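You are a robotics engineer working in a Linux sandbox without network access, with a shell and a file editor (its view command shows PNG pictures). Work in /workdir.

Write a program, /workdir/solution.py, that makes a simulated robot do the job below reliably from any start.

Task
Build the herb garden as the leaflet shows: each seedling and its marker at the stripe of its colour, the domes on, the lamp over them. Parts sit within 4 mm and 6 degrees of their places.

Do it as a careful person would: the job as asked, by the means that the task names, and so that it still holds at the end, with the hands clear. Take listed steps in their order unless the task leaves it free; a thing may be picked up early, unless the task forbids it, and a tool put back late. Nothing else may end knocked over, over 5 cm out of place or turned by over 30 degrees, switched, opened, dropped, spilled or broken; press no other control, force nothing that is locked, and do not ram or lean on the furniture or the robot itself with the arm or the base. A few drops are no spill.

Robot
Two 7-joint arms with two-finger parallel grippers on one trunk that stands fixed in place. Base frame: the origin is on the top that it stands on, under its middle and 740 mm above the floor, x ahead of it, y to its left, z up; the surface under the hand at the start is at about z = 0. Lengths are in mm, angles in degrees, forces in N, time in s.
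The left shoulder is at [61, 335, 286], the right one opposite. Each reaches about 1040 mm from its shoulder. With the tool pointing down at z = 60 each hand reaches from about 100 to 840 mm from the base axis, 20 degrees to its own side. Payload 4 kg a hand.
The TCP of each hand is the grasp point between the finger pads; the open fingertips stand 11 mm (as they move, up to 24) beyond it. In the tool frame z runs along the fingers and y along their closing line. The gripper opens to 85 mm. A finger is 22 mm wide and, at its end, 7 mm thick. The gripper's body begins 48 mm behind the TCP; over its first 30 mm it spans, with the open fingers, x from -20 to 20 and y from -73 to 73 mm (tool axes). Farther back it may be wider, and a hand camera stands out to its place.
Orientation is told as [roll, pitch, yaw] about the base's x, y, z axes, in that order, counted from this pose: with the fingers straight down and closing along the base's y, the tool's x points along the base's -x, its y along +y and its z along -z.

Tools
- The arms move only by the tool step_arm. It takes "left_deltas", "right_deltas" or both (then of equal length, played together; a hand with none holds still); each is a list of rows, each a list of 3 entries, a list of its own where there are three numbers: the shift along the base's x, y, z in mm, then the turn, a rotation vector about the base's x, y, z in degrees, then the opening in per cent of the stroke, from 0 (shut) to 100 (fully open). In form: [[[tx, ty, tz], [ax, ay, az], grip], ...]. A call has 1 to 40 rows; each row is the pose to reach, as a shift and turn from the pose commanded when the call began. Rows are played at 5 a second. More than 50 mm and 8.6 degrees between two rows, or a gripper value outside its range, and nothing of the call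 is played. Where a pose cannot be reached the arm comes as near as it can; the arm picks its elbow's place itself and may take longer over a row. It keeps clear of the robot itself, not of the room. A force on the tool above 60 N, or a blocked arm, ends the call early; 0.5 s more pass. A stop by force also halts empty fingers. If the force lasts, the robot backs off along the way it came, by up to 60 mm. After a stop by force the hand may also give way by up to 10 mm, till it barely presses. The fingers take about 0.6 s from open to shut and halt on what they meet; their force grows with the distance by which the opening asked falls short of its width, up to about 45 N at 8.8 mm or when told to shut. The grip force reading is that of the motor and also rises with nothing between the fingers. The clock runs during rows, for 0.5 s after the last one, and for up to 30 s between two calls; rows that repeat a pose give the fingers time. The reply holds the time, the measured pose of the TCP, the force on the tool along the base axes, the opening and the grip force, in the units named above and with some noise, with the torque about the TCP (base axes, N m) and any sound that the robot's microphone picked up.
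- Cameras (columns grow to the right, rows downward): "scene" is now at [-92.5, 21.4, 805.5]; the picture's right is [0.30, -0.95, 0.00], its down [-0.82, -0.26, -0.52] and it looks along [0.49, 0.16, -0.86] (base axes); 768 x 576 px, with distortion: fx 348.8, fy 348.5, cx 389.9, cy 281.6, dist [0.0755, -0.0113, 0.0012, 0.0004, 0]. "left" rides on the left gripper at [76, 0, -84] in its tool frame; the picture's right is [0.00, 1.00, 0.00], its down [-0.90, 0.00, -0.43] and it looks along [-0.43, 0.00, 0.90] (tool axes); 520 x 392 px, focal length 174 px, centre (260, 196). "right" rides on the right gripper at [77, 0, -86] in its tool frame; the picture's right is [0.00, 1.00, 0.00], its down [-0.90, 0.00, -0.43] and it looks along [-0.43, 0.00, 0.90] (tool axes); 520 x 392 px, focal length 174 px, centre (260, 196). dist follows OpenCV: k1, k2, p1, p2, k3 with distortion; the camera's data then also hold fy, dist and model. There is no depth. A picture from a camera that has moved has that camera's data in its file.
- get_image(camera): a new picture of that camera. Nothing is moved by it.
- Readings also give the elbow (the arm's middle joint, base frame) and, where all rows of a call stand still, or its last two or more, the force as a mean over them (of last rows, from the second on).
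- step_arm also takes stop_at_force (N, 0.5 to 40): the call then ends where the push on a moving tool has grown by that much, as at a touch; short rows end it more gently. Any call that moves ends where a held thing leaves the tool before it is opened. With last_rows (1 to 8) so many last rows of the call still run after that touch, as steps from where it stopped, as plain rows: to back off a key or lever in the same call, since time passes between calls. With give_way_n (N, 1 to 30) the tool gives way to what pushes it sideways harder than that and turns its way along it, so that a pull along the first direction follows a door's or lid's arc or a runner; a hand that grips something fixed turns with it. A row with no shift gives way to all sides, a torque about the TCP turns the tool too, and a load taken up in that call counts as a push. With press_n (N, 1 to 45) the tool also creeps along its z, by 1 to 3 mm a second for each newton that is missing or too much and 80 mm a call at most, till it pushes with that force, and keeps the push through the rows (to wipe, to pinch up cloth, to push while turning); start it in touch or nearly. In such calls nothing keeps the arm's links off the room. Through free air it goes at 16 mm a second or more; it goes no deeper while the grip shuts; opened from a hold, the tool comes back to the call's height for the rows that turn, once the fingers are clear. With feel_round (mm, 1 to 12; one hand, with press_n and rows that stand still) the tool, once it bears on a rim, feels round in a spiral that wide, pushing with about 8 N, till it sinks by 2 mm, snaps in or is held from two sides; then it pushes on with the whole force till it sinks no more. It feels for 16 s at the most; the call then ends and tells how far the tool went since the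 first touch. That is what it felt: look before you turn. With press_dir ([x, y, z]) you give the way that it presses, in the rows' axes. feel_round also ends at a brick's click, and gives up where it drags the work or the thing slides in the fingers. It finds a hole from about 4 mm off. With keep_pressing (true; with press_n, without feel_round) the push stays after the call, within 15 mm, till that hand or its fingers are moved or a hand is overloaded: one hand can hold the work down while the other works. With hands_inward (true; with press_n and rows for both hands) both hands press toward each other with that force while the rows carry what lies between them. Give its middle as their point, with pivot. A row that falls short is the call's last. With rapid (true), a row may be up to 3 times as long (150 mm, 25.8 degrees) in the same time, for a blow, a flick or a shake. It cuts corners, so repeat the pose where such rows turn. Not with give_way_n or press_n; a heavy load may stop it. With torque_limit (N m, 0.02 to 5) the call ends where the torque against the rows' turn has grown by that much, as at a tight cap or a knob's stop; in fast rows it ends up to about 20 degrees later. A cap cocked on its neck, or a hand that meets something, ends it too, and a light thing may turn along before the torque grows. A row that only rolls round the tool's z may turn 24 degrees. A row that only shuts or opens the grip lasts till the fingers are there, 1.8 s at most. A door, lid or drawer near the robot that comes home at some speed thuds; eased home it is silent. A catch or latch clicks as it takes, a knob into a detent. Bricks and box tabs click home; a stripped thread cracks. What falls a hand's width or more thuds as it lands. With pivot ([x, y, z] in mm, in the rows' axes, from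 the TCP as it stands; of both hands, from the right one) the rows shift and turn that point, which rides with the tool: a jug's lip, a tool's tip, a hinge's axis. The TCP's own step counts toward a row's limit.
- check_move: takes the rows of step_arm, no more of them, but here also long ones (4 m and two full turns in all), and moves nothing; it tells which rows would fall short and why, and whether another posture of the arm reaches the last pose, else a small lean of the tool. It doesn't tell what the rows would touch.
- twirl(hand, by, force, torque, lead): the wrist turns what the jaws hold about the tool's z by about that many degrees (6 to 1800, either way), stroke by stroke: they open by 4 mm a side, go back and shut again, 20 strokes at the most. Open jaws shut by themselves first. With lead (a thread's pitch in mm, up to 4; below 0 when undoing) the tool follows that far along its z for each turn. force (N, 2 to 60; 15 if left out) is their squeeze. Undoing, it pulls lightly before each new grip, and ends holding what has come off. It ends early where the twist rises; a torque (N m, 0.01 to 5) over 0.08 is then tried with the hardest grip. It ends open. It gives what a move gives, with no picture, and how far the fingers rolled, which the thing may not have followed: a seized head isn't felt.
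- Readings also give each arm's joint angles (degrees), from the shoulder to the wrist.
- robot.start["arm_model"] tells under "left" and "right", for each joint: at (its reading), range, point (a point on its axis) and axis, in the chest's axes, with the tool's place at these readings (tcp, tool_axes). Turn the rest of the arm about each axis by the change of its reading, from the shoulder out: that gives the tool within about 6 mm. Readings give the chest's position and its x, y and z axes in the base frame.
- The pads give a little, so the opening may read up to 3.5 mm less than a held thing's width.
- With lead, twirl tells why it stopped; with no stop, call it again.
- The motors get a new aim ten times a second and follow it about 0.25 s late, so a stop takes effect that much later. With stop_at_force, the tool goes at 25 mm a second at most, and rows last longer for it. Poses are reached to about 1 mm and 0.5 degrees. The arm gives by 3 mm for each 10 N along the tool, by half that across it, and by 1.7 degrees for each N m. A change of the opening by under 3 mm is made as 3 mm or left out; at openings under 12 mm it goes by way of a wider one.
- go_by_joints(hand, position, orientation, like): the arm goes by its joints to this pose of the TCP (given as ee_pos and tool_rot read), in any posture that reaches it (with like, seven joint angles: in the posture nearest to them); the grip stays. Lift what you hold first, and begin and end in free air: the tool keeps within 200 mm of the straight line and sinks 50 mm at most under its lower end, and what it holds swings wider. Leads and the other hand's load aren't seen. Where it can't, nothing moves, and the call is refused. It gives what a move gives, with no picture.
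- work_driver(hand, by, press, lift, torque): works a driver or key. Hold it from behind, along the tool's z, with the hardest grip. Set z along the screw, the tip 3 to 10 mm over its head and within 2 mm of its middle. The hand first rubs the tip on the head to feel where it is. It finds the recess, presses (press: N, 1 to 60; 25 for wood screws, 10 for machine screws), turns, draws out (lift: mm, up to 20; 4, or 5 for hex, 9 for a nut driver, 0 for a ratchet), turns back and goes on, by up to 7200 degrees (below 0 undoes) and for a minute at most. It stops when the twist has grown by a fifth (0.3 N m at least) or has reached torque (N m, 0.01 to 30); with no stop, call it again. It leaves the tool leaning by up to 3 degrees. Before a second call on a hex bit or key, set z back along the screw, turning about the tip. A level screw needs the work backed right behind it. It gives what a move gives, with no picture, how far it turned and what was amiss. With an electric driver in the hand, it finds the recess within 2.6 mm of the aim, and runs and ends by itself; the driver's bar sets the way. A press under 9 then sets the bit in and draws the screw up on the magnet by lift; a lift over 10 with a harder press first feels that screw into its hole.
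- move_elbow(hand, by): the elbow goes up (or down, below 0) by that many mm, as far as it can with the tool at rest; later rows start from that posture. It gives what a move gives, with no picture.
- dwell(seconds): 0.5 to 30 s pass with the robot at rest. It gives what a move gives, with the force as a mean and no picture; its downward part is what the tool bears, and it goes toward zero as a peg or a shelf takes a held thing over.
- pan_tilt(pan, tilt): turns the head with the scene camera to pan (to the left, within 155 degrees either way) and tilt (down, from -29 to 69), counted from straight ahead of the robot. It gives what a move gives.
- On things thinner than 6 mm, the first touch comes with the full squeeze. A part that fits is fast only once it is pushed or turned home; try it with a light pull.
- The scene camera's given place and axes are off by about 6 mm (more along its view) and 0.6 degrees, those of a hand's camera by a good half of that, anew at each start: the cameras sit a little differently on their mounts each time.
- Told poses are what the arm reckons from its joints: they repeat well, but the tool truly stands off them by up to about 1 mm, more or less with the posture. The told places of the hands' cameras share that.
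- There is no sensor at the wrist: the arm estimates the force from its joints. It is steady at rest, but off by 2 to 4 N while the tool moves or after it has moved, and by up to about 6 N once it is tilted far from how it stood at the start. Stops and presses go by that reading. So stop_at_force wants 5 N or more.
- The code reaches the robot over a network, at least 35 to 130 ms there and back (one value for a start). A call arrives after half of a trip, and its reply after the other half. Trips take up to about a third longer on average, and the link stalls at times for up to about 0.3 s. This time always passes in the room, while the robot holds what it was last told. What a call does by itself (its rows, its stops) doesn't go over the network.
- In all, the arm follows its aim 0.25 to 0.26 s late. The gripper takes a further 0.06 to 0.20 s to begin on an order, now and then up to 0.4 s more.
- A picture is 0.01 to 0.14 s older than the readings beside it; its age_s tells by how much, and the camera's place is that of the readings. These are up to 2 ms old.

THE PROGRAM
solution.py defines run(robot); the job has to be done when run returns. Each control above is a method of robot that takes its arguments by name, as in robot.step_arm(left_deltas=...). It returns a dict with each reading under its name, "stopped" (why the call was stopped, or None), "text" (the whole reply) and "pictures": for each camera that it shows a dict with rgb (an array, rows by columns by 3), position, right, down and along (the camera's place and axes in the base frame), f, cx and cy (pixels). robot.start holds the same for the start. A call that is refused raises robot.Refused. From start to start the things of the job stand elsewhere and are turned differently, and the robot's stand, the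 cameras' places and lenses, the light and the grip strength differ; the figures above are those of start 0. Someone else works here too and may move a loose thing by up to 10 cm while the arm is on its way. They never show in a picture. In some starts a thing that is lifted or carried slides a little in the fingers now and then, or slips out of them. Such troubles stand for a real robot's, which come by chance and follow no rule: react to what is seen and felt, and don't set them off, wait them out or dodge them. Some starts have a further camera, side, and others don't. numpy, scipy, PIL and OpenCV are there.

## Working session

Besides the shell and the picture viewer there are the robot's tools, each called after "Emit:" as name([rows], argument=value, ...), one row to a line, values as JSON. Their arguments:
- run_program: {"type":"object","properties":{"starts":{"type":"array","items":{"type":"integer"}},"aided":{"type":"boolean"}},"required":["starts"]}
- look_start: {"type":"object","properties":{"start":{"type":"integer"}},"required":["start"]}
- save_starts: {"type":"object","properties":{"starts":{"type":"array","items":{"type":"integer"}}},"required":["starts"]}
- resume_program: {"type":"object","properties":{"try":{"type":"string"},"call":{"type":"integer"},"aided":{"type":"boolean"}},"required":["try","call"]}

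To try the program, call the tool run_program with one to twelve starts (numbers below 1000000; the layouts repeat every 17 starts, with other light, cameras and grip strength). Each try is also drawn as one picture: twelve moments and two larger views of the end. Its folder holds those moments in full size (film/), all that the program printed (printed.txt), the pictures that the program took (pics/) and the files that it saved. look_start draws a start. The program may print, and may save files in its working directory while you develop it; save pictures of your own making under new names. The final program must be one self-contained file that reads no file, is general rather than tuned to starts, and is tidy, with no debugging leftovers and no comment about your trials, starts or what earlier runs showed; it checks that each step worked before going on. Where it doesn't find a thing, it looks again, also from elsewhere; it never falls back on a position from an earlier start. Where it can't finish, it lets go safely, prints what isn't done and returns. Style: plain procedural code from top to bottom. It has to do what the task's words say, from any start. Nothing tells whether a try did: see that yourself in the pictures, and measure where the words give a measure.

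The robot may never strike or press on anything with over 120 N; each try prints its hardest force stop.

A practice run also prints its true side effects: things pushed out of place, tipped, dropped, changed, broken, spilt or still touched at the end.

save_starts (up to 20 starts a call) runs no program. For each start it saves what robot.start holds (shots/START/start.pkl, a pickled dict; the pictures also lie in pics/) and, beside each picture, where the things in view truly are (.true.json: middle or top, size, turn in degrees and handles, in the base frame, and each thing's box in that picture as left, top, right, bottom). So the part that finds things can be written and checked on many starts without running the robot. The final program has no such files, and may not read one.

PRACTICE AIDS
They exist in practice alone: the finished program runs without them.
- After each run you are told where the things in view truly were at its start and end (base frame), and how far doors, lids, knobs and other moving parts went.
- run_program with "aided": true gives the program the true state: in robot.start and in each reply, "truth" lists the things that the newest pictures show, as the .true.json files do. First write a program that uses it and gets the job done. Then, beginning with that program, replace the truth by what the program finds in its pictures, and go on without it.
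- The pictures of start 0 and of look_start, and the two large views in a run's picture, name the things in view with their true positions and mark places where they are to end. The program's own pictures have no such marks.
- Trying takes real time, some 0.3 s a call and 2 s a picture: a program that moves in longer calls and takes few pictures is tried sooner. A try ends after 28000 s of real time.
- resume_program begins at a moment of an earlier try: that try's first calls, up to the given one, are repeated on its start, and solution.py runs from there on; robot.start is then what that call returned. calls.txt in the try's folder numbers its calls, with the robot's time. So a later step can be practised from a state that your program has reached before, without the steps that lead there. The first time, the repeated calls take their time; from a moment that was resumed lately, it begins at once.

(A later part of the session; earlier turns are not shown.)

```bash
cd /workdir && wc -l src/*.py && cat build.py && cat tmp/hook.py && cat tmp/ed.py
```

```text
   83 src/a_frames.py
  225 src/b_models.py
  500 src/c_vision.py
  237 src/d_motion.py
  109 src/e_survey.py
  586 src/f_job.py
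 1740 total
import sys,glob,base64,zlib,pickle
src=''.join(open(f).read() for f in sorted(glob.glob('/workdir/src/*.py')))
args=sys.argv[1:]
if args!=['final']:
    src+=open('/workdir/tmp/hook.py').read()+'RESUME = None\n'
    for a in args:
        if a.endswith('.pkl'):
            raw=open(a,'rb').read(); print('resume at call',pickle.loads(raw)['calls'])
            src+='RESUME = pickle.loads(zlib.decompress(base64.b64decode(%r)))\n'%base64.b64encode(zlib.compress(raw)).decode()
        else: src+=open(a).read()
compile(src,'solution.py','exec'); open('/workdir/solution.py','w').write(src); print(len(src.splitlines()),'lines')


# ======== development hook
import pickle, time, base64, zlib, traceback
import builtins
def print(*a):
    with open('log.txt', 'a') as f: builtins.print(*a, file=f)
    t = str(a[0])
    if not t.startswith((' ', '==')) or t.startswith('== end'): builtins.print(' '.join(map(str, a))[-260:])
LOG = dict(calls=0, t0=time.time(), pics=0, truth=None)
def snap_state():
    return dict(state={k: (np.packbits(v) if k in ('free', 'bare') else v) for k, v in state.items() if k not in ('robot', 'clutter', 'reply')},
                reply={k: v for k, v in state['reply'].items() if k not in ('pictures', 'truth')},
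                parts={n: {k: v for k, v in p.items() if k not in ('sightings', 'model')} for n, p in parts.items()})
def load_state(d):
    state.update({k: (np.unpackbits(v)[:len(GRID)].astype(bool) if k in ('free', 'bare') else v) for k, v in d['state'].items()}, clutter=None, reply=d['reply'])
    parts.clear()
    for n, p in d['parts'].items(): parts[n] = dict(p, model=MODELS[n.rstrip(' 123')])
class Spy:
    def __init__(s, robot): s.r = robot; s.start = robot.start; s.Refused = robot.Refused
    def __getattr__(s, m):
        def f(**k):
            r = getattr(s.r, m)(**k); LOG['calls'] += 1
            if m == 'get_image':
                LOG['pic'] = r['pictures'][k['camera']]; LOG['truth'] = r.get('truth')
                pickle.dump(dict(snap_state(), hand=k['camera'], pic=LOG['pic'], truth=LOG['truth']), open(f"v_{LOG['calls']:04d}.pkl", 'wb'))
                print(f"  #{LOG['calls']} picture {k['camera']}")
            elif m != 'check_move':
                h = k.get('hand') or ('left' if 'left_deltas' in k else 'right')
                print(f"  #{LOG['calls']} {m[:4]} {h[0]} t{r['t']:.0f} n{len(k.get(h + '_deltas', []))} {r[h + '_ee_pos']} {r[h + '_tool_rot']} F{r[h + '_wrist_force']} w{r[h + '_grip_width']} f{r[h + '_gripper_force']} q{np.round(r[h + '_joint angles']).astype(int).tolist()} {(r['stopped'] or '')[:110]}")
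            return r
        return f
def logged(fn, show):
    def g(*a, **k):
        t = time.time(); r = fn(*a, **k); show(r, time.time() - t, *a, **k); return r
    return g
def _rec(r, dt, view, name, spread):
    d = difference(parts[name]['pose'], r['pose'])
    print(f"    rec {name} sp{spread[0]} m{r['merit']:.2f} s{r['support']:.2f} n{r['count']:.0f} d{d.round(1).tolist()}")
recognise = logged(recognise, _rec)
def measure_load(view, f=measure_load):
    h = view['hand']; n = load(h); a = parts[n]['hold']; sup = []
    def spy(*k, f=fit):
        r = f(*k); sup.append(round(r['support'], 2)); return r
    g = globals(); keep = g['fit']; g['fit'] = spy
    try: return f(view)
    finally: g['fit'] = keep; print(f"    held {n} {np.array(sup).tolist()} d{difference(a, held(h)).round(1).tolist()}" + (' SLID' if parts[n]['hold'] is not a else ''))
def plan_move(name, host, seat, f=plan_move):
    t = time.time(); r = h, g, w, stop, via = f(name, host, seat); c = choose_grasp(name, parts[name]['pose'], parts[stop]['pose'] @ via)
    print(f"    grasp {name} c{c[0]:.0f} {h} {to_polar(h, parts[name]['pose'] @ g).round().astype(int).tolist()} at {g[:3, 3].round().astype(int).tolist()} {time.time() - t:.1f}s" + ('' if stop == host else f" VIA {stop} {via[:3, 3].round().tolist()} {bearing(via[:, 0]):.0f} tilt {tilt(via):.0f}"))
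    return r
def press_down(hand, host, seat, f=press_down):
    r = f(hand, host, seat); print('   depth 0', difference(parts[host]['pose'] @ seat, parts[load(hand)]['pose']).round(1), r); return r
def look_past(view, host, f=look_past):
    print('    aside from', state['tool'][view['hand']][:3, 3].round()); r = f(view, host); print('    aside seen', r); return r
def inspect(steps, f=inspect):
    print('== inspect call', LOG['calls']); r = f(steps); RESUME and RESUME['done'].clear(); return r
calibrate = logged(calibrate, lambda r, dt, v: print('    mounts', [difference(np.eye(4), state['mount'][h]).round(2).tolist() for h in HANDS], {n: (p['pose'][:2, 3].round(1).tolist(), round(float(bearing(p['pose'][:, 0])), 1), len(p.get('sightings', []))) for n, p in parts.items()}))
_install, _run, _survey = install, run, survey
def install(name, host, seat):
    if RESUME and name in RESUME['done']: return True
    print(f"== {name} call {LOG['calls']} t {state['reply']['t']:.0f} wall {time.time() - LOG['t0']:.0f}")
    pickle.dump(dict(snap_state(), done=list(LOG['done']), herbs=LOG['herbs'], calls=LOG['calls']), open(f"s_{name.replace(' ', '_')}.pkl", 'wb'))
    ok = _install(name, host, seat); LOG['done'].append(name)
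    return ok
def survey():
    if RESUME:
        reply = state['reply']; load_state(RESUME); state.setdefault('aim', {}); take_readings(reply); LOG['done'] = list(RESUME['done']); LOG['herbs'] = RESUME['herbs']; LOG['calls'] = RESUME['calls']
    else:
        LOG['done'] = []; LOG['herbs'] = _survey()
    return LOG['herbs']
def begin(robot, _begin=begin):
    if RESUME:
        state.update(robot=robot, reply=robot.start); return
    _begin(robot)
def run(robot):
    try: _run(Spy(robot))
    except Exception: print(traceback.format_exc())
    print(f"== end t {state['reply']['t']:.0f} wall {time.time() - LOG['t0']:.0f}")
def sub(f,a,b):
    f='/workdir/src/'+f if '/' not in f else f
    s=open(f).read(); assert s.count(a)==1,(f,s.count(a),a); open(f,'w').write(s.replace(a,b))
def between(f,a,b,new):
    f='/workdir/src/'+f if '/' not in f else f
    s=open(f).read(); i=s.index(a); j=s.index(b,i) if b else len(s); open(f,'w').write(s[:i]+new+s[j:])
A,B,C,D,E,F='a_frames.py','b_models.py','c_vision.py','d_motion.py','e_survey.py','f_job.py'
```

```bash
cd /workdir && cat src/a_frames.py src/b_models.py
```

```text
"""Build the herb garden in the order of its leaflet.

The hands' cameras survey the table and calibrate themselves on what they see.
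Each part is then looked at, picked up, measured in the fingers, set into its
place under a force guard and checked in a further picture.
Lengths are in mm, angles in degrees, forces in N; poses are 4 x 4 matrices.
"""
import itertools

import cv2
import numpy as np
from scipy import ndimage
from scipy.spatial import ConvexHull
from scipy.spatial.transform import Rotation

HANDS = ("left", "right")
state = {}      # the robot, its last reply, the grips, the camera mounts, the map of the table
parts = {}      # name -> {"model", "pose", "on": the part or hand that carries it}


# ---------------------------------------------------------------- poses

def pose(x=0., y=0., z=0., yaw=0., pitch=0., roll=0.):
    T = np.eye(4)
    T[:3, :3] = Rotation.from_euler("xyz", [roll, pitch, yaw], degrees=True).as_matrix()
    T[:3, 3] = x, y, z
    return T


def twist(step):
    """The pose of a shift and a rotation vector."""
    T = np.eye(4)
    T[:3, :3] = Rotation.from_rotvec(step[3:], degrees=True).as_matrix()
    T[:3, 3] = step[:3]
    return T


def difference(A, B):
    """The shift and the rotation vector that lead from pose A to pose B, in base axes."""
    turn = Rotation.from_matrix(B[:3, :3] @ A[:3, :3].T).as_rotvec(degrees=True)
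    return np.r_[B[:3, 3] - A[:3, 3], turn]


def displaced(T, step):
    """A pose after a shift and a turn about its own origin, both in base axes."""
    moved = twist(np.r_[step, 0., 0., 0.][:6])
    moved[:3, :3] = moved[:3, :3] @ T[:3, :3]
    moved[:3, 3] += T[:3, 3]
    return moved


def raised(T, height):
    return displaced(T, [0., 0., height])


def inverse(T):
    return np.linalg.inv(T)


def apply(T, points):
    return np.asarray(points, float) @ T[:3, :3].T + T[:3, 3]


def norm(vectors):
    return np.linalg.norm(vectors, axis=-1)


def unit(vectors):
    return vectors / np.maximum(norm(vectors), 1e-9)[..., None]


def bearing(vector):
    return np.degrees(np.arctan2(vector[1], vector[0]))


def wrap(angle):
    return (angle + 180.) % 360. - 180.


def tilt(T):
    return np.degrees(np.arccos(np.clip(T[2, 2], -1., 1.)))


# ---------------------------------------------------------------- shapes
# A model is a list of convex pieces. A row of a piece's "edges" holds a point, the edge's
# direction, the normals of the two faces that meet there and the radius of its rounding.

def edge_rows(points, along, normal_a, normal_b, rounding=0.):
    columns = [np.broadcast_to(v, np.shape(points)) for v in (points, along, normal_a, normal_b)]
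    return np.hstack(columns + [np.full((len(points), 1), rounding)])


def stations(a, b):
    """Points spread between a and b, clear of both ends."""
    count = int(np.ceil(norm(b - a) ** 0.7 * 0.7))
    return a + np.outer((np.arange(count) + 0.75) / (count + 0.5), b - a)


def spokes(count):
    angles = np.arange(count) * 2 * np.pi / count
    return np.c_[np.cos(angles), np.sin(angles), np.zeros(count)]


def convex(corners, colour, edges, **more):
    planes = np.unique(ConvexHull(corners).equations.round(4), axis=0)
    middle = (corners.min(0) + corners.max(0)) / 2
    return dict(corners=corners, planes=planes, middle=middle, radius=norm(corners - middle).max(),
                colour=colour, edges=np.vstack(edges), **more)


def box(x, y, z, colour=None, rounding=0.):
    low, high = np.sort(np.array([x, y, z], float)).T
    middle, half, axes = (low + high) / 2, (high - low) / 2 - rounding, np.eye(3)
    edges = []
    for axis, sign_a, sign_b in itertools.product(range(3), (-1, 1), (-1, 1)):
        a, b = sign_a * axes[axis - 1], sign_b * axes[axis - 2]
        centre, arm = middle + (a + b) * half, axes[axis] * half
        edges.append(edge_rows(stations(centre - arm, centre + arm), axes[axis], a, b, rounding))
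    return convex(np.array(list(itertools.product(x, y, z)), float), colour, edges)


def plate(contour, thickness, colour, rounding):
    """An upright flat piece from its (x, z) contour, counterclockwise."""
    corners, face = np.insert(np.array(contour, float), 1, 0., axis=1), np.array([0., thickness / 2, 0.])
    sides = np.roll(corners, -1, axis=0) - corners
    normals, edges = unit(np.cross(sides, -face)), []
    for corner, side, normal, before in zip(corners, sides, normals, np.roll(normals, 1, axis=0)):
        edges.append(edge_rows(stations(corner - face, corner + face), unit(face), normal, before, rounding))
        edges += [edge_rows(stations(corner, corner + side) + out, unit(side), normal, unit(out), rounding)
                  for out in (face, -face)]
    return convex(np.vstack([corners + face, corners - face]), colour, edges)


def lathe(profile, colour=None, at=(0., 0.), rounding=0.):
    """A round piece from its (radius, height) profile, bottom first."""
    profile, foot, up = np.array(profile, float), np.r_[at, 0.], np.array([0., 0., 1.])
    slopes = unit(np.diff(profile, axis=0))
    normals = np.vstack([[0., -1.], slopes[:, ::-1] * [1, -1], [0., 1.]])
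    out, edges = spokes(int(profile[:, 0].max() * 1.2) + 12), []
    for (radius, z), below, above in zip(profile, normals, normals[1:]):
        edges.append(edge_rows(foot + radius * out + z * up, np.cross(up, out),
                               below[0] * out + below[1] * up, above[0] * out + above[1] * up, rounding))
    corners = np.vstack([foot + radius * spokes(14) + z * up for radius, z in profile])
    return convex(corners, colour, edges, profile=profile, foot=foot)


def mark(corners, colour=None):
    """An outline on a level face that looks up: a hole, a slot or a stripe."""
    corners, up = np.array(corners, float), [0., 0., 1.]
    sides = zip(corners, np.roll(corners, -1, axis=0))
    if len(corners) > 4:
        edges = [edge_rows(corners, unit(np.roll(corners, -1, axis=0) - np.roll(corners, 1, axis=0)), up, up)]
    else:
        edges = [edge_rows(stations(a, b), unit(b - a), up, up) for a, b in sides]
    return dict(corners=corners, middle=corners.mean(0), colour=colour, edges=np.vstack(edges))


def round_mark(x, y, z, radius, colour=None):
    return mark(np.array([x, y, z]) + radius * spokes(int(radius * 1.2) + 12), colour)


def square_mark(x, y, z, length, width):
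    return mark([(x + i * length / 2, y + j * width / 2, z) for i, j in ((-1, -1), (1, -1), (1, 1), (-1, 1))])


def solids(model):
    return [piece for piece in model if "planes" in piece]


# ---------------------------------------------------------------- the kit
# Each part's origin lies in the middle of its underside; the tank's socket is on its +y side.

HERBS = {"basil": "red", "thyme": "purple", "chives": "yellow"}
STATIONS = (-80., 0., 80.)              # x of the deck's holes, stripes and slots
HOLE_Y, STRIPE_Y, SLOT_Y = 12., -27.6, -42.
RING, SOCKET_Y, LAMP_ARM = (118., 36.), 74.3, 62.
RACK_SLOTS, RACK_POST = (-52., 0., 52.), -102.
OUTLINE_ONLY = 0.01                     # a rounded edge shows only where it bounds the silhouette
WOODINESS = np.array([[1.5], [0.], [-1.5]])     # red less blue: blind to the green and black edges of the socket


def seedling_model(colour):
    return [lathe([(19, 33), (19, 58)], colour), lathe([(14.6, 0), (19, 33)]),
            round_mark(0, 0, 58, 16.1, "other"), dict(lathe([(7, 58), (15, 72), (13, 81)]), edges=None)]


def marker_model(colour):
    stem = [(-3.4, 0), (3.4, 0), (6.6, 4.6), (6.6, 22), (-6.6, 22), (-6.6, 4.6)]
    return [box((-16.2, 16.2), (-2, 2), (24.4, 50.6), colour, OUTLINE_ONLY),
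            box((-16.2, 16.2), (-4.7, 4.7), (22, 24.4), colour, OUTLINE_ONLY), plate(stem, 2.5, colour, OUTLINE_ONLY)]


def post_model(x=0., z=0.):
    return [box((x - 7, x + 7), (-7, 7), (z, z + 190), "wood", 1.)]


def rack_model():
    return [box((-127, 83), (-25, 25), (0, 30), "wood")]


MODELS = {
    "tank": [box((-140, 140), (side * 58.3, side * 62.3), (0, 62), "green", 1.8) for side in (-1, 1)]
    + [box((side * 136, side * 140), (-62.3, 62.3), (0, 62), "green", 1.8) for side in (-1, 1)]
    + [dict(box((-138, 138), (-60, 60), (0, 4), "green"), edges=None),
       box((-12.4, 12.4), (SOCKET_Y - 12.4, SOCKET_Y + 12.4), (0, 56.5), "green"),
       square_mark(0, SOCKET_Y, 56.5, 15, 15),
       lathe([(16, 4), (16, 25)], "green", RING), round_mark(*RING, 25, 13.6)],
    "deck": [box((-135, 135), (-57.5, 57.5), (0, 6), "white"), round_mark(*RING, 6, 5.6)]
    + [box((x - 3, x + 3), (-51, -21), (6, 22), "white", 1.) for x in (-40, 40)]
    + [round_mark(x, HOLE_Y, 6, 24, "other") for x in STATIONS]
    + [square_mark(x, STRIPE_Y, 6, 34, 10) for x in STATIONS]
    + [square_mark(x, SLOT_Y, 6, 15.2, 4.3) for x in STATIONS],
    "float": [lathe([(12.5, 0), (12.5, 16)], "white"), lathe([(3.5, 16), (3.5, 74)], "orange")],
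    "pot": [lathe([(18.7, 0), (23.5, 38)], "clay"), lathe([(28, 38), (28, 41)], "clay"),
            lathe([(23.5, 41), (23.5, 52)], "clay"), round_mark(0, 0, 52, 20)],
    "dome": [lathe([(28.3, 0), (28.3, 44), (26, 51), (22.6, 55), (17, 59)], "clear", rounding=OUTLINE_ONLY)],
    "lamp": [box((-110, 110), (-16, 16), (0, 25), "green", 3.5),
             box((-12.4, 12.4), (14, LAMP_ARM - 12.4), (13, 25), "green"),
             box((-12.4, 12.4), (LAMP_ARM - 12.4, LAMP_ARM + 12.4), (0, 25), "green")],
    "post": [dict(post_model()[0], channels=WOODINESS)],
    "rack": rack_model(),
    "full rack": rack_model() + post_model(RACK_POST, 6.)
    + [box((x - 16.2, x + 16.2), (-2, 2), (32.4, 58.6)) for x in RACK_SLOTS],
    "robot": [lathe([(54, 0), (54, 58)]), box((-55, 48), (-32, 32), (58, 115)), lathe([(18, 115), (18, 900)]),
              lathe([(48, 0), (48, 330)], at=(60, 330)), lathe([(48, 0), (48, 330)], at=(60, -330))],
}
MODELS.update({herb + " seedling": seedling_model(colour) for herb, colour in HERBS.items()})
MODELS.update({herb + " marker": marker_model(colour) for herb, colour in HERBS.items()})


# ---------------------------------------------------------------- the robot's build

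SHOULDER = {"left": np.array([60., 330., 286.]), "right": np.array([60., -330., 286.])}
SIDE = {"left": 1, "right": -1}
JOINT_SIGNS = {"left": np.array([-1, 1, 1, 1, 1, 1, 1]), "right": np.array([1, 1, -1, 1, -1, 1, -1])}
UPPER_ARM, FOREARM, HAND_LENGTH = 421., 314.5, 309.5
TOLD_DOWN = np.diag([-1., 1., -1., 1.])     # the tool's axes where its orientation reads zero
CAMERA_AHEAD = np.diag([1., -1., -1., 1.])  # fingers down, the camera on the +x side
STROKE = 85.


def fingertip(width):
    """How far the fingertips stand beyond the TCP at this opening."""
    return np.sqrt(57.15 ** 2 - (width / 2 - 5.5) ** 2) - 32.8


def finger_spans(width):
    """The x, y and z spans in the tool frame of both pads and of the links behind them."""
    tip, gap = fingertip(width), width / 2
    pad = [((-11, 11), (gap, gap + 7.5), (tip - 38, tip)), ((-11, 11), (gap + 7, gap + 14), (tip - 45, tip - 7))]
    links = [((-20, 20), (gap + 2, gap + 26), (-48, tip - 42)), ((-20, 20), (0, 58 + width * 0.18), (-95, -48))]
    return [[(x, (side * y[0], side * y[1]), z) for x, y, z in spans for side in (-1, 1)] for spans in (pad, links)]


HAND_BODY = [((-40, 40), (-38, 38), (-140, -75)), ((-62, -30), (-20, 20), (-140, -87)),
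             ((52, 105), (-28, 28), (-140, -82)), ((-46, 85), (-48, 48), (-190, -140))]


def skin(spans, spacing):
    """Points on the faces of boxes."""
    points = []
    for span in spans:
        axes = [np.linspace(a, b, int(np.ceil(abs(b - a) / spacing)) + 1) for a, b in span]
        grid = np.stack(np.meshgrid(*axes, indexing="ij"), -1)
        shell = np.ones(grid.shape[:3], bool)
        shell[1:-1, 1:-1, 1:-1] = False
        points.append(grid[shell])
    return np.vstack(points)


def posture(hand, T):
    """The joint angles with the elbow up, and the elbow's and the wrist's place."""
    wrist = T[:3, 3] - HAND_LENGTH * T[:3, 2]
    arm = wrist - SHOULDER[hand]
    span, azimuth = norm(arm), bearing(arm)
    fold = np.clip((span ** 2 - UPPER_ARM ** 2 - FOREARM ** 2) / (2 * UPPER_ARM * FOREARM), -1., 1.)
    bend = np.arccos(fold)
    lift = np.arccos(arm[2] / span) - np.arctan2(FOREARM * np.sin(bend), UPPER_ARM + FOREARM * fold)
    elbow = SHOULDER[hand] + UPPER_ARM * np.r_[unit(arm[:2]) * np.sin(lift), np.cos(lift)]
    local = pose(yaw=azimuth, pitch=np.degrees(lift + bend))[:3, :3].T @ T[:3, :3]
    roll, nod = bearing(local[:, 2]), np.degrees(np.arccos(np.clip(local[2, 2], -1., 1.)))
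    spin = bearing(-pose(yaw=roll, pitch=nod)[:3, :3].T @ local[:, 0])
    angles = np.array([azimuth, np.degrees(lift), 0., np.degrees(bend), roll, nod, spin])
    return angles * JOINT_SIGNS[hand], elbow, wrist


def strain(hand, T):
    """A cost for nearing the joints' limits and the wrist's straight pose; over 100 is out of reach."""
    q = posture(hand, T)[0]
    margins = np.array([150 - abs(q[0]), 143.5 - q[3], (q[3] - 18) * 0.5, 80 - abs(q[4]), q[5] - 8, 114 - q[5],
                        (165 - abs(q[6])) * 0.5])
    return float(np.sum(np.clip(1 - margins / 15, 0, None) ** 2 * 12 + (margins < 0) * 100))


def to_polar(hand, T):
    """The wrist's azimuth and radius round the shoulder, the TCP's height, the tool's heading and leans."""
    arm = T[:3, 3] - HAND_LENGTH * T[:3, 2] - SHOULDER[hand]
    roll, pitch, yaw = Rotation.from_matrix((T @ CAMERA_AHEAD)[:3, :3]).as_euler("xyz", degrees=True)
    return np.array([bearing(arm), norm(arm[:2]), T[2, 3], wrap(yaw - bearing(arm)), pitch, roll])


def from_polar(hand, polar):
    azimuth, radius, z, heading, pitch, roll = polar
    T = pose(z=z, yaw=azimuth + heading, pitch=pitch, roll=roll) @ CAMERA_AHEAD
    T[:2, 3] = SHOULDER[hand][:2] + radius * pose(yaw=azimuth)[:2, 0] + HAND_LENGTH * T[:2, 2]
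    return T
```

```bash
cd /workdir && cat src/c_vision.py
```

```text
# ---------------------------------------------------------------- pictures

ROWS = 300          # farther down, a hand's picture shows only the gripper
HAIR = np.array([0.5, 0.5])


def classify(image):
    """Masks of the materials, from each pixel's colour relative to the table's."""
    logs = np.log(cv2.GaussianBlur(image, (0, 0), 0.7) + 6)
    tints = np.stack([logs[..., 0] - logs[..., 1], logs[..., 2] - logs[..., 1], logs.mean(2)], -1)
    red, blue = tints[::2, ::2, 0], tints[::2, ::2, 1]
    brown = (red > 0.17) & (red < 0.44) & (abs(blue + 0.75 * red) < 0.12)
    table = np.median(tints[::2, ::2][brown], 0) if brown.sum() > 500 else np.array([0.3, -0.22, 4.5])
    a, b, light = np.moveaxis(tints - table, -1, 0)
    c = b + 0.75 * a
    return {"table": (a > -0.17) & (a < 0.12) & (c > -0.11) & (c < 0.14) & (light < 0.65) & (light > -1.),
            "wood": (a > -0.18) & (a < 0.15) & (c < -0.11) & (b > -0.58) & (b < -0.06),
            "clay": (a > 0.12) & (b < -0.3 * a), "orange": (a > 0.06) & (b < -0.11),
            "red": (a > 0.2) & (b > -0.3 * a), "purple": (b > 0.32) & (a > -0.2),
            "yellow": (b < -0.5) & (a > -0.25) & (a < 0.1), "green": (a < -0.3) & (b > -0.13) & (b < 0.11),
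            "white": (a > -0.42) & (a < -0.14) & (b > 0.08) & (light > 0.45),
            "clear": (a > -0.45) & (a < -0.19) & (b > 0.09) & (b < 0.32) & (light > -0.1)}


def told_camera(picture):
    T = np.eye(4)
    T[:3] = np.array([picture["right"], picture["down"], picture["along"], picture["position"]]).T
    return T


def make_view(hand, picture, width):
    image = picture["rgb"][:ROWS].astype(np.float32)
    told = told_camera(picture)
    view = dict(hand=hand, image=image, told=told, f=picture["f"], tool=told @ state["tool_in_camera"][hand],
                centre=np.array([picture["cx"], picture["cy"]]) - HAIR, masks=classify(image))
    fingers = np.zeros(image.shape[:2], np.uint8)
    for span in sum(finger_spans(width), []):
        fill(fingers, project(view, apply(view["tool"], list(itertools.product(*span)))), 1)
    view["clear"] = cv2.dilate(fingers, disc(2 if state["calibrated"] else 8)) == 0
    return view


def camera(view):
    return view["told"] @ state["mount"][view["hand"]]


def project(view, points):
    C = camera(view)
    local = (points - C[:3, 3]) @ C[:3, :3]
    return local[:, :2] / np.maximum(local[:, 2:], 5.) * view["f"] + view["centre"]


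def rays_of(view, pixels):
    return unit(np.c_[(pixels - view["centre"]) / view["f"], np.ones(len(pixels))]) @ camera(view)[:3, :3].T


def on_level(view, rays, z):
    """Where rays from the camera meet the level z."""
    eye = camera(view)[:3, 3]
    return eye + rays * (z - eye[2]) / np.minimum(rays[:, 2:], -0.05)


def lookup(mask, pixels):
    """A mask's values at these pixels; false outside the picture."""
    u, v = np.round(pixels).astype(int).T
    inside = (u >= 2) & (v >= 2) & (u < mask.shape[1] - 2) & (v < mask.shape[0] - 2)
    return inside & mask[v * inside, u * inside]


def disc(radius):
    return cv2.getStructuringElement(cv2.MORPH_ELLIPSE, (2 * radius + 1, 2 * radius + 1))


def fill(canvas, pixels, value):
    hull = cv2.convexHull(np.round(np.clip(pixels, -3000, 3000) * 8).astype(np.int32))
    cv2.fillConvexPoly(canvas, hull, int(value), shift=3)


def paint(view, model, T, canvas, corner=(0, 0), scale=1.):
    """Draw each piece's number, counted from 1, the nearest last."""
    eye = apply(inverse(T), camera(view)[:3, 3])
    order = sorted(range(len(model)), key=lambda i: ("planes" not in model[i], -norm(model[i]["middle"] - eye)))
    for i in order:
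        if "planes" in model[i] or (model[i]["colour"] and eye[2] > model[i]["middle"][2]):
            fill(canvas, (project(view, apply(T, model[i]["corners"])) + HAIR) / scale - HAIR - corner, i + 1)
    return canvas


def silhouettes(view, names):
    canvas = np.zeros(view["clear"].shape, np.uint8)
    for name in names:
        paint(view, parts[name]["model"], parts[name]["pose"], canvas)
    return canvas > 0


# ---------------------------------------------------------------- fitting a model to edges

def outline(model, eye):
    """Points and directions of the edges that face an eye given in the model's frame."""
    rows = np.vstack([piece["edges"] for piece in model if piece["edges"] is not None])
    points, along, a, b, rounding = rows[:, :3], rows[:, 3:6], rows[:, 6:9], rows[:, 9:12], rows[:, 12:]
    sight = unit(eye - points)
    front_a, front_b = (sight * a).sum(1) > 0, (sight * b).sum(1) > 0
    shown = np.where(rounding[:, 0] > 0, front_a != front_b, front_a | front_b)
    out = unit(np.cross(along, sight))
    out *= np.sign((out * (a + b)).sum(1))[:, None]
    points, along = [(points + out * rounding)[shown]], [along[shown]]
    for piece in model:
        if "profile" not in piece or piece["edges"] is None:
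            continue
        offset = eye - piece["foot"]
        for (r0, z0), (r1, z1) in zip(piece["profile"], piece["profile"][1:]):
            cosine = (r0 + (r1 - r0) * (offset[2] - z0) / (z1 - z0)) / max(norm(offset[:2]), 1e-6)
            for angle in np.arctan2(offset[1], offset[0]) + np.array([-1, 1]) * np.arccos(np.clip(cosine, -1, 1)):
                if abs(cosine) < 1:
                    ends = [piece["foot"] + [r * np.cos(angle), r * np.sin(angle), z] for r, z in ((r0, z0), (r1, z1))]
                    points.append(stations(*ends))
                    along.append(np.tile(unit(ends[1] - ends[0]), (len(points[-1]), 1)))
    return np.vstack(points), np.vstack(along)


def depths(points, eye, model, T, shrink=0.):
    """How far the rays from an eye through these points run before they enter a solid of a model."""
    back = inverse(T)
    sights, eye, nearest = unit(points - eye) @ T[:3, :3], apply(back, eye), np.full(len(points), np.inf)
    for piece in solids(model):
        near = np.flatnonzero(norm(np.cross(sights, piece["middle"] - eye)) < piece["radius"] + 2)
        if len(near):
            normals, offsets = piece["planes"][:, :3], piece["planes"][:, 3] + shrink
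            rates = sights[near] @ normals.T
            crossing = -(normals @ eye + offsets) / np.where(abs(rates) < 1e-9, 1e-9, rates)
            enters = np.where(rates <= -1e-9, crossing, 0.).max(1)
            leaves = np.where(rates > -1e-9, crossing, np.inf).min(1)
            nearest[near] = np.minimum(nearest[near], np.where(enters < leaves, enters, np.inf))
    return nearest


def in_sight(view, points, others):
    """Which points are in the picture and hidden neither by the fingers nor by these parts."""
    C = camera(view)
    shown = lookup(view["clear"], project(view, points)) & ((points - C[:3, 3]) @ C[:3, 2] > 25)
    for name in others:
        part, left = parts[name], points[shown]
        shrink = -1.5 if part["on"] in HANDS else 0.3
        shown[shown] = depths(left, C[:3, 3], part["model"], part["pose"], shrink) > norm(left - C[:3, 3])
    return shown


def visible_edges(view, model, T, others):
    """The model's edge points that the view should show, and their directions, in the model's frame."""
    eye = camera(view)[:3, 3]
    points, along = outline(model, apply(inverse(T), eye))
    world = apply(T, points)
    keep = in_sight(view, world, others) & (depths(world, eye, model, T, 0.4) > norm(world - eye))
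    return points[keep], along[keep]


def probe(view, model, T, others, reach):
    """For each visible edge point: its pixel, its normal there and the contrast along that normal."""
    points, along = visible_edges(view, model, T, others)
    if len(points) < 8:
        return None
    world, C = apply(T, points), camera(view)
    pixels = project(view, world)
    tangents = project(view, apply(T, points + along * 0.1)) - pixels
    weights = np.minimum(norm(tangents) * 20, 1.)
    tangents = unit(tangents)
    normals = tangents[:, ::-1] * [1, -1]
    local = (world - C[:3, 3]) @ C[:3, :3]
    slopes = np.c_[normals, -(normals * local[:, :2]).sum(1) / local[:, 2]] * view["f"] / local[:, 2:] @ C[:3, :3].T
    steps = np.arange(-reach - 1, reach + 1.1, 0.5)
    colours = 0.
    for side in (-1, 0, 1):
        grid = ((pixels + side * tangents)[:, None] + normals[:, None] * steps[:, None]).astype(np.float32)
        colours += cv2.remap(view["image"], grid, None, cv2.INTER_CUBIC, borderMode=cv2.BORDER_REPLICATE) / 3
    colours = colours @ model[0].get("channels", np.eye(3))
    return dict(points=points, world=world, pixels=pixels, normals=normals, slopes=slopes, weights=weights,
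                steps=steps[1:-1], contrast=norm(colours[:, 2:] - colours[:, :-2]))


def jacobian(edges, F):
    """How far each edge point moves along its normal, in pixels, for a twist in frame F."""
    turning = np.cross(edges["world"] - F[:3, 3], edges["slopes"]) * np.pi / 180
    return np.c_[edges["slopes"] @ F[:3, :3], turning @ F[:3, :3]]


def nearest_edges(edges, reach):
    """The offset of the best contrast peak near each point, and how much it counts."""
    contrast, steps = edges["contrast"], edges["steps"]
    left, mid, right = contrast[:, :-2], contrast[:, 1:-1], contrast[:, 2:]
    merit = np.sqrt(mid) * (mid >= left) * (mid > right) * np.exp(-(steps[1:-1] / reach) ** 2)
    rows, best = np.arange(len(merit)), merit.argmax(1)
    a, b, c = left[rows, best], mid[rows, best], right[rows, best]
    offsets = steps[best + 1] + 0.25 * np.clip((a - c) / np.minimum(a - 2 * b + c, -1e-6), -1, 1)
    return offsets, (merit.max(1) > 0) * b ** 4 / (b ** 4 + 9. ** 4)


def best_jump(edges, J, spread):
    """Of many twists within the spread, the one that lays the most points on edges."""
    strength = ndimage.gaussian_filter1d(edges["contrast"] ** 2 / (edges["contrast"] ** 2 + 25. ** 2), 1., axis=1)
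    some = np.arange(0, len(J), 1 + len(J) // 300)
    draws, best = np.random.default_rng(0).normal(size=(900, 6)), np.zeros(6)
    draws[0] = 0
    for scale in (1., 0.35):
        tried = best + draws * scale
        index = np.clip(np.round(((tried * spread) @ J[some].T - edges["steps"][0]) * 2), 0, strength.shape[1] - 1)
        merit = strength[some, index.astype(int)] @ edges["weights"][some] / edges["weights"][some].sum()
        best = tried[np.argmax(merit - 0.004 * (tried ** 2).sum(1))]
    return best * spread


def fit(view, model, start, spread, others=(), frame=None):
    """The pose that lays a model on the picture's edges.

    spread: how far the start pose may be off, as three shifts and three turns in the axes of frame.
    The result's support is the share of the visible edge points that found an edge.
    """
    F = pose(*start[:3, 3]) if frame is None else frame
    spread, T, step = np.array(spread, float), start, np.zeros(6)
    edges = probe(view, model, T, others, 12)
    if edges:
        step = best_jump(edges, jacobian(edges, F), spread)
    for reach in (2.5, 1.5, 1.5, 1.):
        T = F @ twist(step) @ inverse(F) @ start
        edges = probe(view, model, T, others, 3)
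        if edges is None:
            return dict(pose=start, support=0., count=0)
        J = jacobian(edges, F @ twist(np.r_[step[:3], 0., 0., 0.]))
        offsets, found = nearest_edges(edges, reach)
        change = np.zeros(6)
        for _ in range(4):
            misses = offsets - J @ change
            weights = edges["weights"] * found / (1 + (misses / (0.35 * reach)) ** 2) / 0.6 ** 2
            H = (J.T * weights) @ J + np.diag(spread ** -2.)
            change = np.linalg.solve(H, (J.T * weights) @ offsets - step / spread ** 2)
        step = step + change
    support = np.average(found * (abs(misses) < 0.7), weights=edges["weights"])
    return dict(pose=F @ twist(step) @ inverse(F) @ start, support=support, count=edges["weights"].sum(),
                points=edges["points"], normals=edges["normals"], slopes=edges["slopes"], weights=weights,
                pixels=edges["pixels"] + edges["normals"] * offsets[:, None])


def colour_share(view, model, T, others=()):
    """The share of the model's main colour where the view should show it."""
    canvas, colour, C = paint(view, model, T, np.zeros(view["clear"].shape, np.uint8)), model[0]["colour"], camera(view)
    pixels = np.argwhere(np.isin(canvas, [i + 1 for i, piece in enumerate(model) if piece["colour"] == colour]))
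    pixels = pixels[::1 + len(pixels) // 500, ::-1]
    rays = rays_of(view, pixels)
    reach = depths(C[:3, 3] + rays, C[:3, 3], model, T)
    points = C[:3, 3] + rays * np.minimum(reach, 2000.)[:, None]
    shown = np.isfinite(reach) & in_sight(view, points, others)
    return lookup(view["masks"][colour], pixels[shown]).mean() if shown.any() else 0.


def all_but(name):
    return [other for other in parts if other != name]


def carried():
    return [name for name, part in parts.items() if part["on"] in HANDS]


def top(name):
    return max(apply(parts[name]["pose"], piece["corners"])[:, 2].max() for piece in parts[name]["model"])


# ---------------------------------------------------------------- searching a picture

def corners_of(model):
    return np.vstack([piece["corners"] for piece in solids(model)])


def match(view, model, T, masks, leeway):
    """Slide the model's coloured silhouette over the picture; the best score and the pose there."""
    corners = apply(T, corners_of(model))
    pixels, middle = project(view, corners), apply(T, model[0]["middle"])
    size = np.ptp(pixels, axis=0).max()
    level = int(np.clip(np.log2(size / 36), 0, 2))
    scale = 2 ** level
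    corner = np.floor(pixels.min(0) / scale).astype(int) - 4
    width, height = np.ceil(pixels.max(0) / scale).astype(int) + 5 - corner
    if size > 600:
        return 0., T
    canvas = paint(view, model, T, np.zeros((height, width), np.uint8), corner, scale)
    colours = np.array([None] + [piece["colour"] for piece in model])[canvas]
    solid = (canvas > 0).astype(np.uint8)
    around = (cv2.dilate(solid, disc(3)) > cv2.dilate(solid, disc(1))) | (colours == "other")
    present = [colour for colour in masks if (colours == colour).sum() > 3]
    if model[0]["colour"] not in present:
        return 0., T
    pad = int(leeway * view["f"] / norm(middle - camera(view)[:3, 3]) / scale) + 2
    scores = 0.
    for colour in present:
        inside = colours == colour
        kernel = (inside / inside.sum() - around / around.sum()).astype(np.float32) / len(present)
        shift = np.array([[1., 0., pad - corner[0]], [0., 1., pad - corner[1]]])
        patch = cv2.warpAffine(masks[colour][level], shift, (width + 2 * pad, height + 2 * pad))
        scores = scores + cv2.matchTemplate(patch, kernel, cv2.TM_CCORR)
    _, score, _, place = cv2.minMaxLoc(scores)
    ray = rays_of(view, project(view, middle[None]) + (np.array(place) - pad) * scale)
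    return score, displaced(T, on_level(view, ray, middle[2])[0] - middle)


def pyramids(view, model, ignore=False):
    """The masks of the model's colours at three scales."""
    masks = {}
    for colour in {piece["colour"] for piece in model} & set(view["masks"]):
        mask = (view["masks"][colour] & view["clear"] & np.logical_not(ignore)).astype(np.float32)
        masks[colour] = [cv2.resize(mask, None, fx=k, fy=k, interpolation=cv2.INTER_AREA) for k in (1, 0.5, 0.25)]
    return masks


def search(view, model, stances, turns, ignore, most, around=None):
    """Poses at which the picture may show the model, best first.

    stances: how the model may rest at the origin; turns: in how many directions each is tried;
    ignore: pixels that other parts explain; around: a point and a radius that limit the search.
    """
    masks = pyramids(view, model, ignore)
    hub, cell = model[0]["middle"] if len(model) < 5 else corners_of(model).mean(0), 40. + 30 * (turns > 1)
    spots = np.argwhere(cv2.erode(masks[model[0]["colour"]][0], np.ones((2, 2)))[::2, ::2] > 0)[:, ::-1] * 2.
    rays = rays_of(view, spots)
    ground = on_level(view, rays[rays[:, 2] < -0.45], apply(stances[0], hub)[2])[:, :2]
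    ground = ground[off_table(ground) < 0]
    if around:
        ground = ground[norm(ground - around[0][:2]) < around[1]]
    cells, index, counts = np.unique(np.floor(ground / cell), axis=0, return_inverse=True, return_counts=True)
    found = []
    for i in np.flatnonzero(counts >= 3):
        seed = ground[index.ravel() == i].mean(0)
        for stance, turn in itertools.product(stances, np.arange(turns) * 360. / turns):
            T = pose(yaw=turn) @ stance
            T[:2, 3] += seed - apply(T, hub)[:2]
            found.append(match(view, model, T, masks, cell * 0.7))
    best = []
    for score, T in sorted(found, key=lambda item: -item[0]):
        if score < 0.2 or len(best) == most:
            break
        if not any(alike(model, T, other, turns) for _, other in best):
            best.append((score, T))
    for spin in (180. / turns, 90. / turns, 45. / turns) if turns > 1 else (0.,):
        best = [max((match(view, model, turned_about(T, hub, spin * k), masks, 12.) for k in {0, -bool(spin), bool(spin)}),
                    key=lambda item: item[0]) for _, T in best]
    return sorted((item for item in best if item[0] > 0.3), key=lambda item: -item[0])


def turned_about(T, hub, angle):
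    about = pose(*apply(T, hub))
    return about @ pose(yaw=angle) @ inverse(about) @ T


def alike(model, A, B, turns):
    middle = corners_of(model).mean(0)
    return norm(apply(A, middle) - apply(B, middle)) < 25 and (turns == 1 or norm(difference(A, B)[3:]) < 40)


# ---------------------------------------------------------------- the map of free space

CELL = 15.
GRID_CORNER, GRID_SHAPE = np.array([-240., -1080., 0.]), (82, 145, 21)
GRID = GRID_CORNER + CELL * np.indices(GRID_SHAPE).reshape(3, -1).T


def carve(view):
    """Mark as free all space through which the view sees the table or a known part."""
    C = camera(view)
    known = cv2.dilate(silhouettes(view, parts).astype(np.uint8), disc(2)) > 0
    known &= cv2.dilate(silhouettes(view, carried()).astype(np.uint8), disc(4)) == 0
    for key, mask in (("bare", view["masks"]["table"]), ("free", view["masks"]["table"] | known)):
        mask = cv2.morphologyEx((mask & view["clear"]).astype(np.uint8), cv2.MORPH_CLOSE, disc(1))
        left = np.flatnonzero(~state[key] & ((GRID[:, 2] == 0) | (key == "free")))
        left = left[((GRID[left] - C[:3, 3]) @ C[:3, 2] > 20) & (unit(GRID[left] - C[:3, 3])[:, 2] < -0.4)]
        state[key][left] = lookup(cv2.morphologyEx(mask, cv2.MORPH_OPEN, disc(3)) > 0, project(view, GRID[left]))
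    bare = ndimage.binary_opening(state["bare"].reshape(GRID_SHAPE)[:, :, 0], iterations=2)
    labels, count = ndimage.label(ndimage.binary_dilation(bare, iterations=3))
    if count:
        table = bare & (labels == 1 + np.argmax(np.bincount(labels.ravel())[1:]))
        state["table"] = table_sides(GRID_CORNER[:2] + CELL * np.argwhere(table))
    state["clutter"] = None


def table_sides(seen):
    """The sides of the rectangle that these points fill; stray patches at its far sides are cut off."""
    sides = ConvexHull(cv2.boxPoints(cv2.minAreaRect(seen.astype(np.float32)))).equations
    for side in sides:
        strips = np.bincount(np.round(-(seen @ side[:2] + side[2]) / CELL).astype(int))
        side[2] += CELL * np.argmax(strips > 0.25 * strips.max()) * (side[0] > -0.5)
    return sides


def off_table(points, walls=False):
    """How far points lie outside the table as far as it was seen; with walls, the robot's side is open."""
    sides = state["table"][state["table"][:, 0] > -0.5] if walls else state["table"]
    return (points[:, :2] @ sides[:, :2].T + sides[:, 2]).max(1)


def clutter_distance(points):
    """How far points are from things on the table that are no part of the kit."""
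    if state["clutter"] is None:
        filled = (~state["free"] & (off_table(GRID) < -CELL)).reshape(GRID_SHAPE)
        filled[:, :, 0] = ndimage.binary_opening(filled[:, :, 0], np.ones((2, 2)))
        for z in range(1, GRID_SHAPE[2]):
            filled[:, :, z] &= ndimage.binary_dilation(filled[:, :, z - 1]) if z % 2 else filled[:, :, z - 1]
        state["clutter"] = (ndimage.distance_transform_edt(~filled) - 0.5) * CELL
    index = (points - GRID_CORNER) / CELL
    above = np.maximum(index[:, 2] - GRID_SHAPE[2] + 1, 0) * CELL
    return ndimage.map_coordinates(state["clutter"], index.T, order=1, mode="nearest") + above


# ---------------------------------------------------------------- taking stock

ROUND = ["pot", "dome", "float"] + [herb + " seedling" for herb in HERBS]
WANTED = {"tank": 1, "deck": 1, "full rack": 1, "lamp": 1, "pot": 3, "dome": 3, "float": 1}
WANTED.update({herb + " seedling": 1 for herb in HERBS})
FROM_AFAR = (5., 5., 6., 0.3, 0.3, 2.)


def share_in_sight(view, model, T, others):
    """How much of a model's outline the view shows."""
    whole = outline(model, apply(inverse(T), camera(view)[:3, 3]))[0]
    return in_sight(view, apply(T, whole), others).mean()


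def evidence(views, model, T):
    """How strongly the views, taken together, speak for a model at this pose, and where they see it."""
    total, sightings = 0., []
    for view in views:
        if share_in_sight(view, model, T, parts) > 0.6:
            found = fit(view, model, T, FROM_AFAR, parts)
            merit = (found["support"] + match(view, model, found["pose"], pyramids(view, model), 3.)[0]) / 2
            total += max(merit - 0.47, -0.15)
            if merit > 0.53:
                sightings.append((view, found))
    return total, sightings


def names_of(kind):
    return [kind] if WANTED[kind] == 1 else [f"{kind} {i + 1}" for i in range(WANTED[kind])]


def take_stock(views):
    """Search the views for the parts not yet known; every sighting is kept for the calibration."""
    for kind, wanted in WANTED.items():
        model, turns = MODELS[kind], 1 if kind in ROUND else 20
        names = [name for name in names_of(kind) if name not in parts]
        leads, weighed = [], []
        for view in views if names else []:
            if kind not in view.setdefault("leads", {}):
                view["leads"][kind] = search(view, model, [np.eye(4)], turns, silhouettes(view, parts), 2 + wanted)
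            leads += view["leads"][kind]
        for _, T in sorted(leads, key=lambda item: -item[0]):
            taken = [other for _, other, _ in weighed] + [p["pose"] for p in parts.values() if p["model"] is model]
            if len(weighed) < 3 + wanted and not any(alike(model, T, other, turns) for other in taken):
                total, sightings = evidence(views, model, T)
                weighed.append((total, T, sightings))
        for name, (total, T, sightings) in zip(names, sorted(weighed, key=lambda item: -item[0])):
            if total > 0.12 and sightings:
                parts[name] = dict(model=model, pose=T, on=None, sightings=sightings)


def adjust(views, tolerance):
    """Solve for the cameras' mounts and the parts' places from all sightings at once.

    A sighting that misses by much more than the tolerance, in pixels, counts for little.
    """
    names = [name for name in parts if parts[name].get("sightings")]
    slots = {key: 6 * i + np.arange(6) for i, key in enumerate(list(HANDS) + names + [id(view) for view in views])}
    spread = np.r_[[4., 4., 7., 0.35, 0.35, 0.35] * 2, [50., 50., 0.05, 0.01, 0.01, 20.] * len(names),
                   [0.4, 0.4, 0.4, 0.06, 0.06, 0.06] * len(views)]
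    for _ in range(4):
        H, g = np.diag(spread ** -2.), np.zeros(len(spread))
        for hand in HANDS:
            g[slots[hand]] = -difference(np.eye(4), state["mount"][hand]) / spread[slots[hand]] ** 2
        for name in names:
            T = parts[name]["pose"]
            for view, found in parts[name]["sightings"]:
                edges = dict(found, world=apply(T, found["points"]))
                misses = ((found["pixels"] - project(view, edges["world"])) * found["normals"]).sum(1)
                weights = found["weights"] / (1 + np.average(misses ** 2, weights=found["weights"]) / tolerance ** 2)
                by_camera = -jacobian(edges, camera(view))
                J = np.c_[jacobian(edges, T), by_camera, by_camera]
                index = np.r_[slots[name], slots[view["hand"]], slots[id(view)]]
                H[np.ix_(index, index)] += (J.T * weights) @ J
                g[index] += (J.T * weights) @ misses
        change = np.linalg.solve(H, g)
        for hand in HANDS:
            state["mount"][hand] = state["mount"][hand] @ twist(change[slots[hand]])
        for name in names:
            parts[name]["pose"] = parts[name]["pose"] @ twist(change[slots[name]])


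def calibrate(views):
    """Find every part's edges in every view and adjust, more narrowly each time."""
    for spread, tolerance in ((FROM_AFAR, 2.), ((2., 2., 2., 0.2, 0.2, 0.6), 1.), ((0.7, 0.7, 0.7, 0.1, 0.1, 0.2), 0.7)):
        for name, part in parts.items():
            if "sightings" in part:
                fits = [(view, fit(view, part["model"], part["pose"], spread, all_but(name))) for view in views]
                part["sightings"] = [(view, found) for view, found in fits
                                     if found["support"] > 0.4 and found["count"] > 25]
        adjust(views, tolerance)
```

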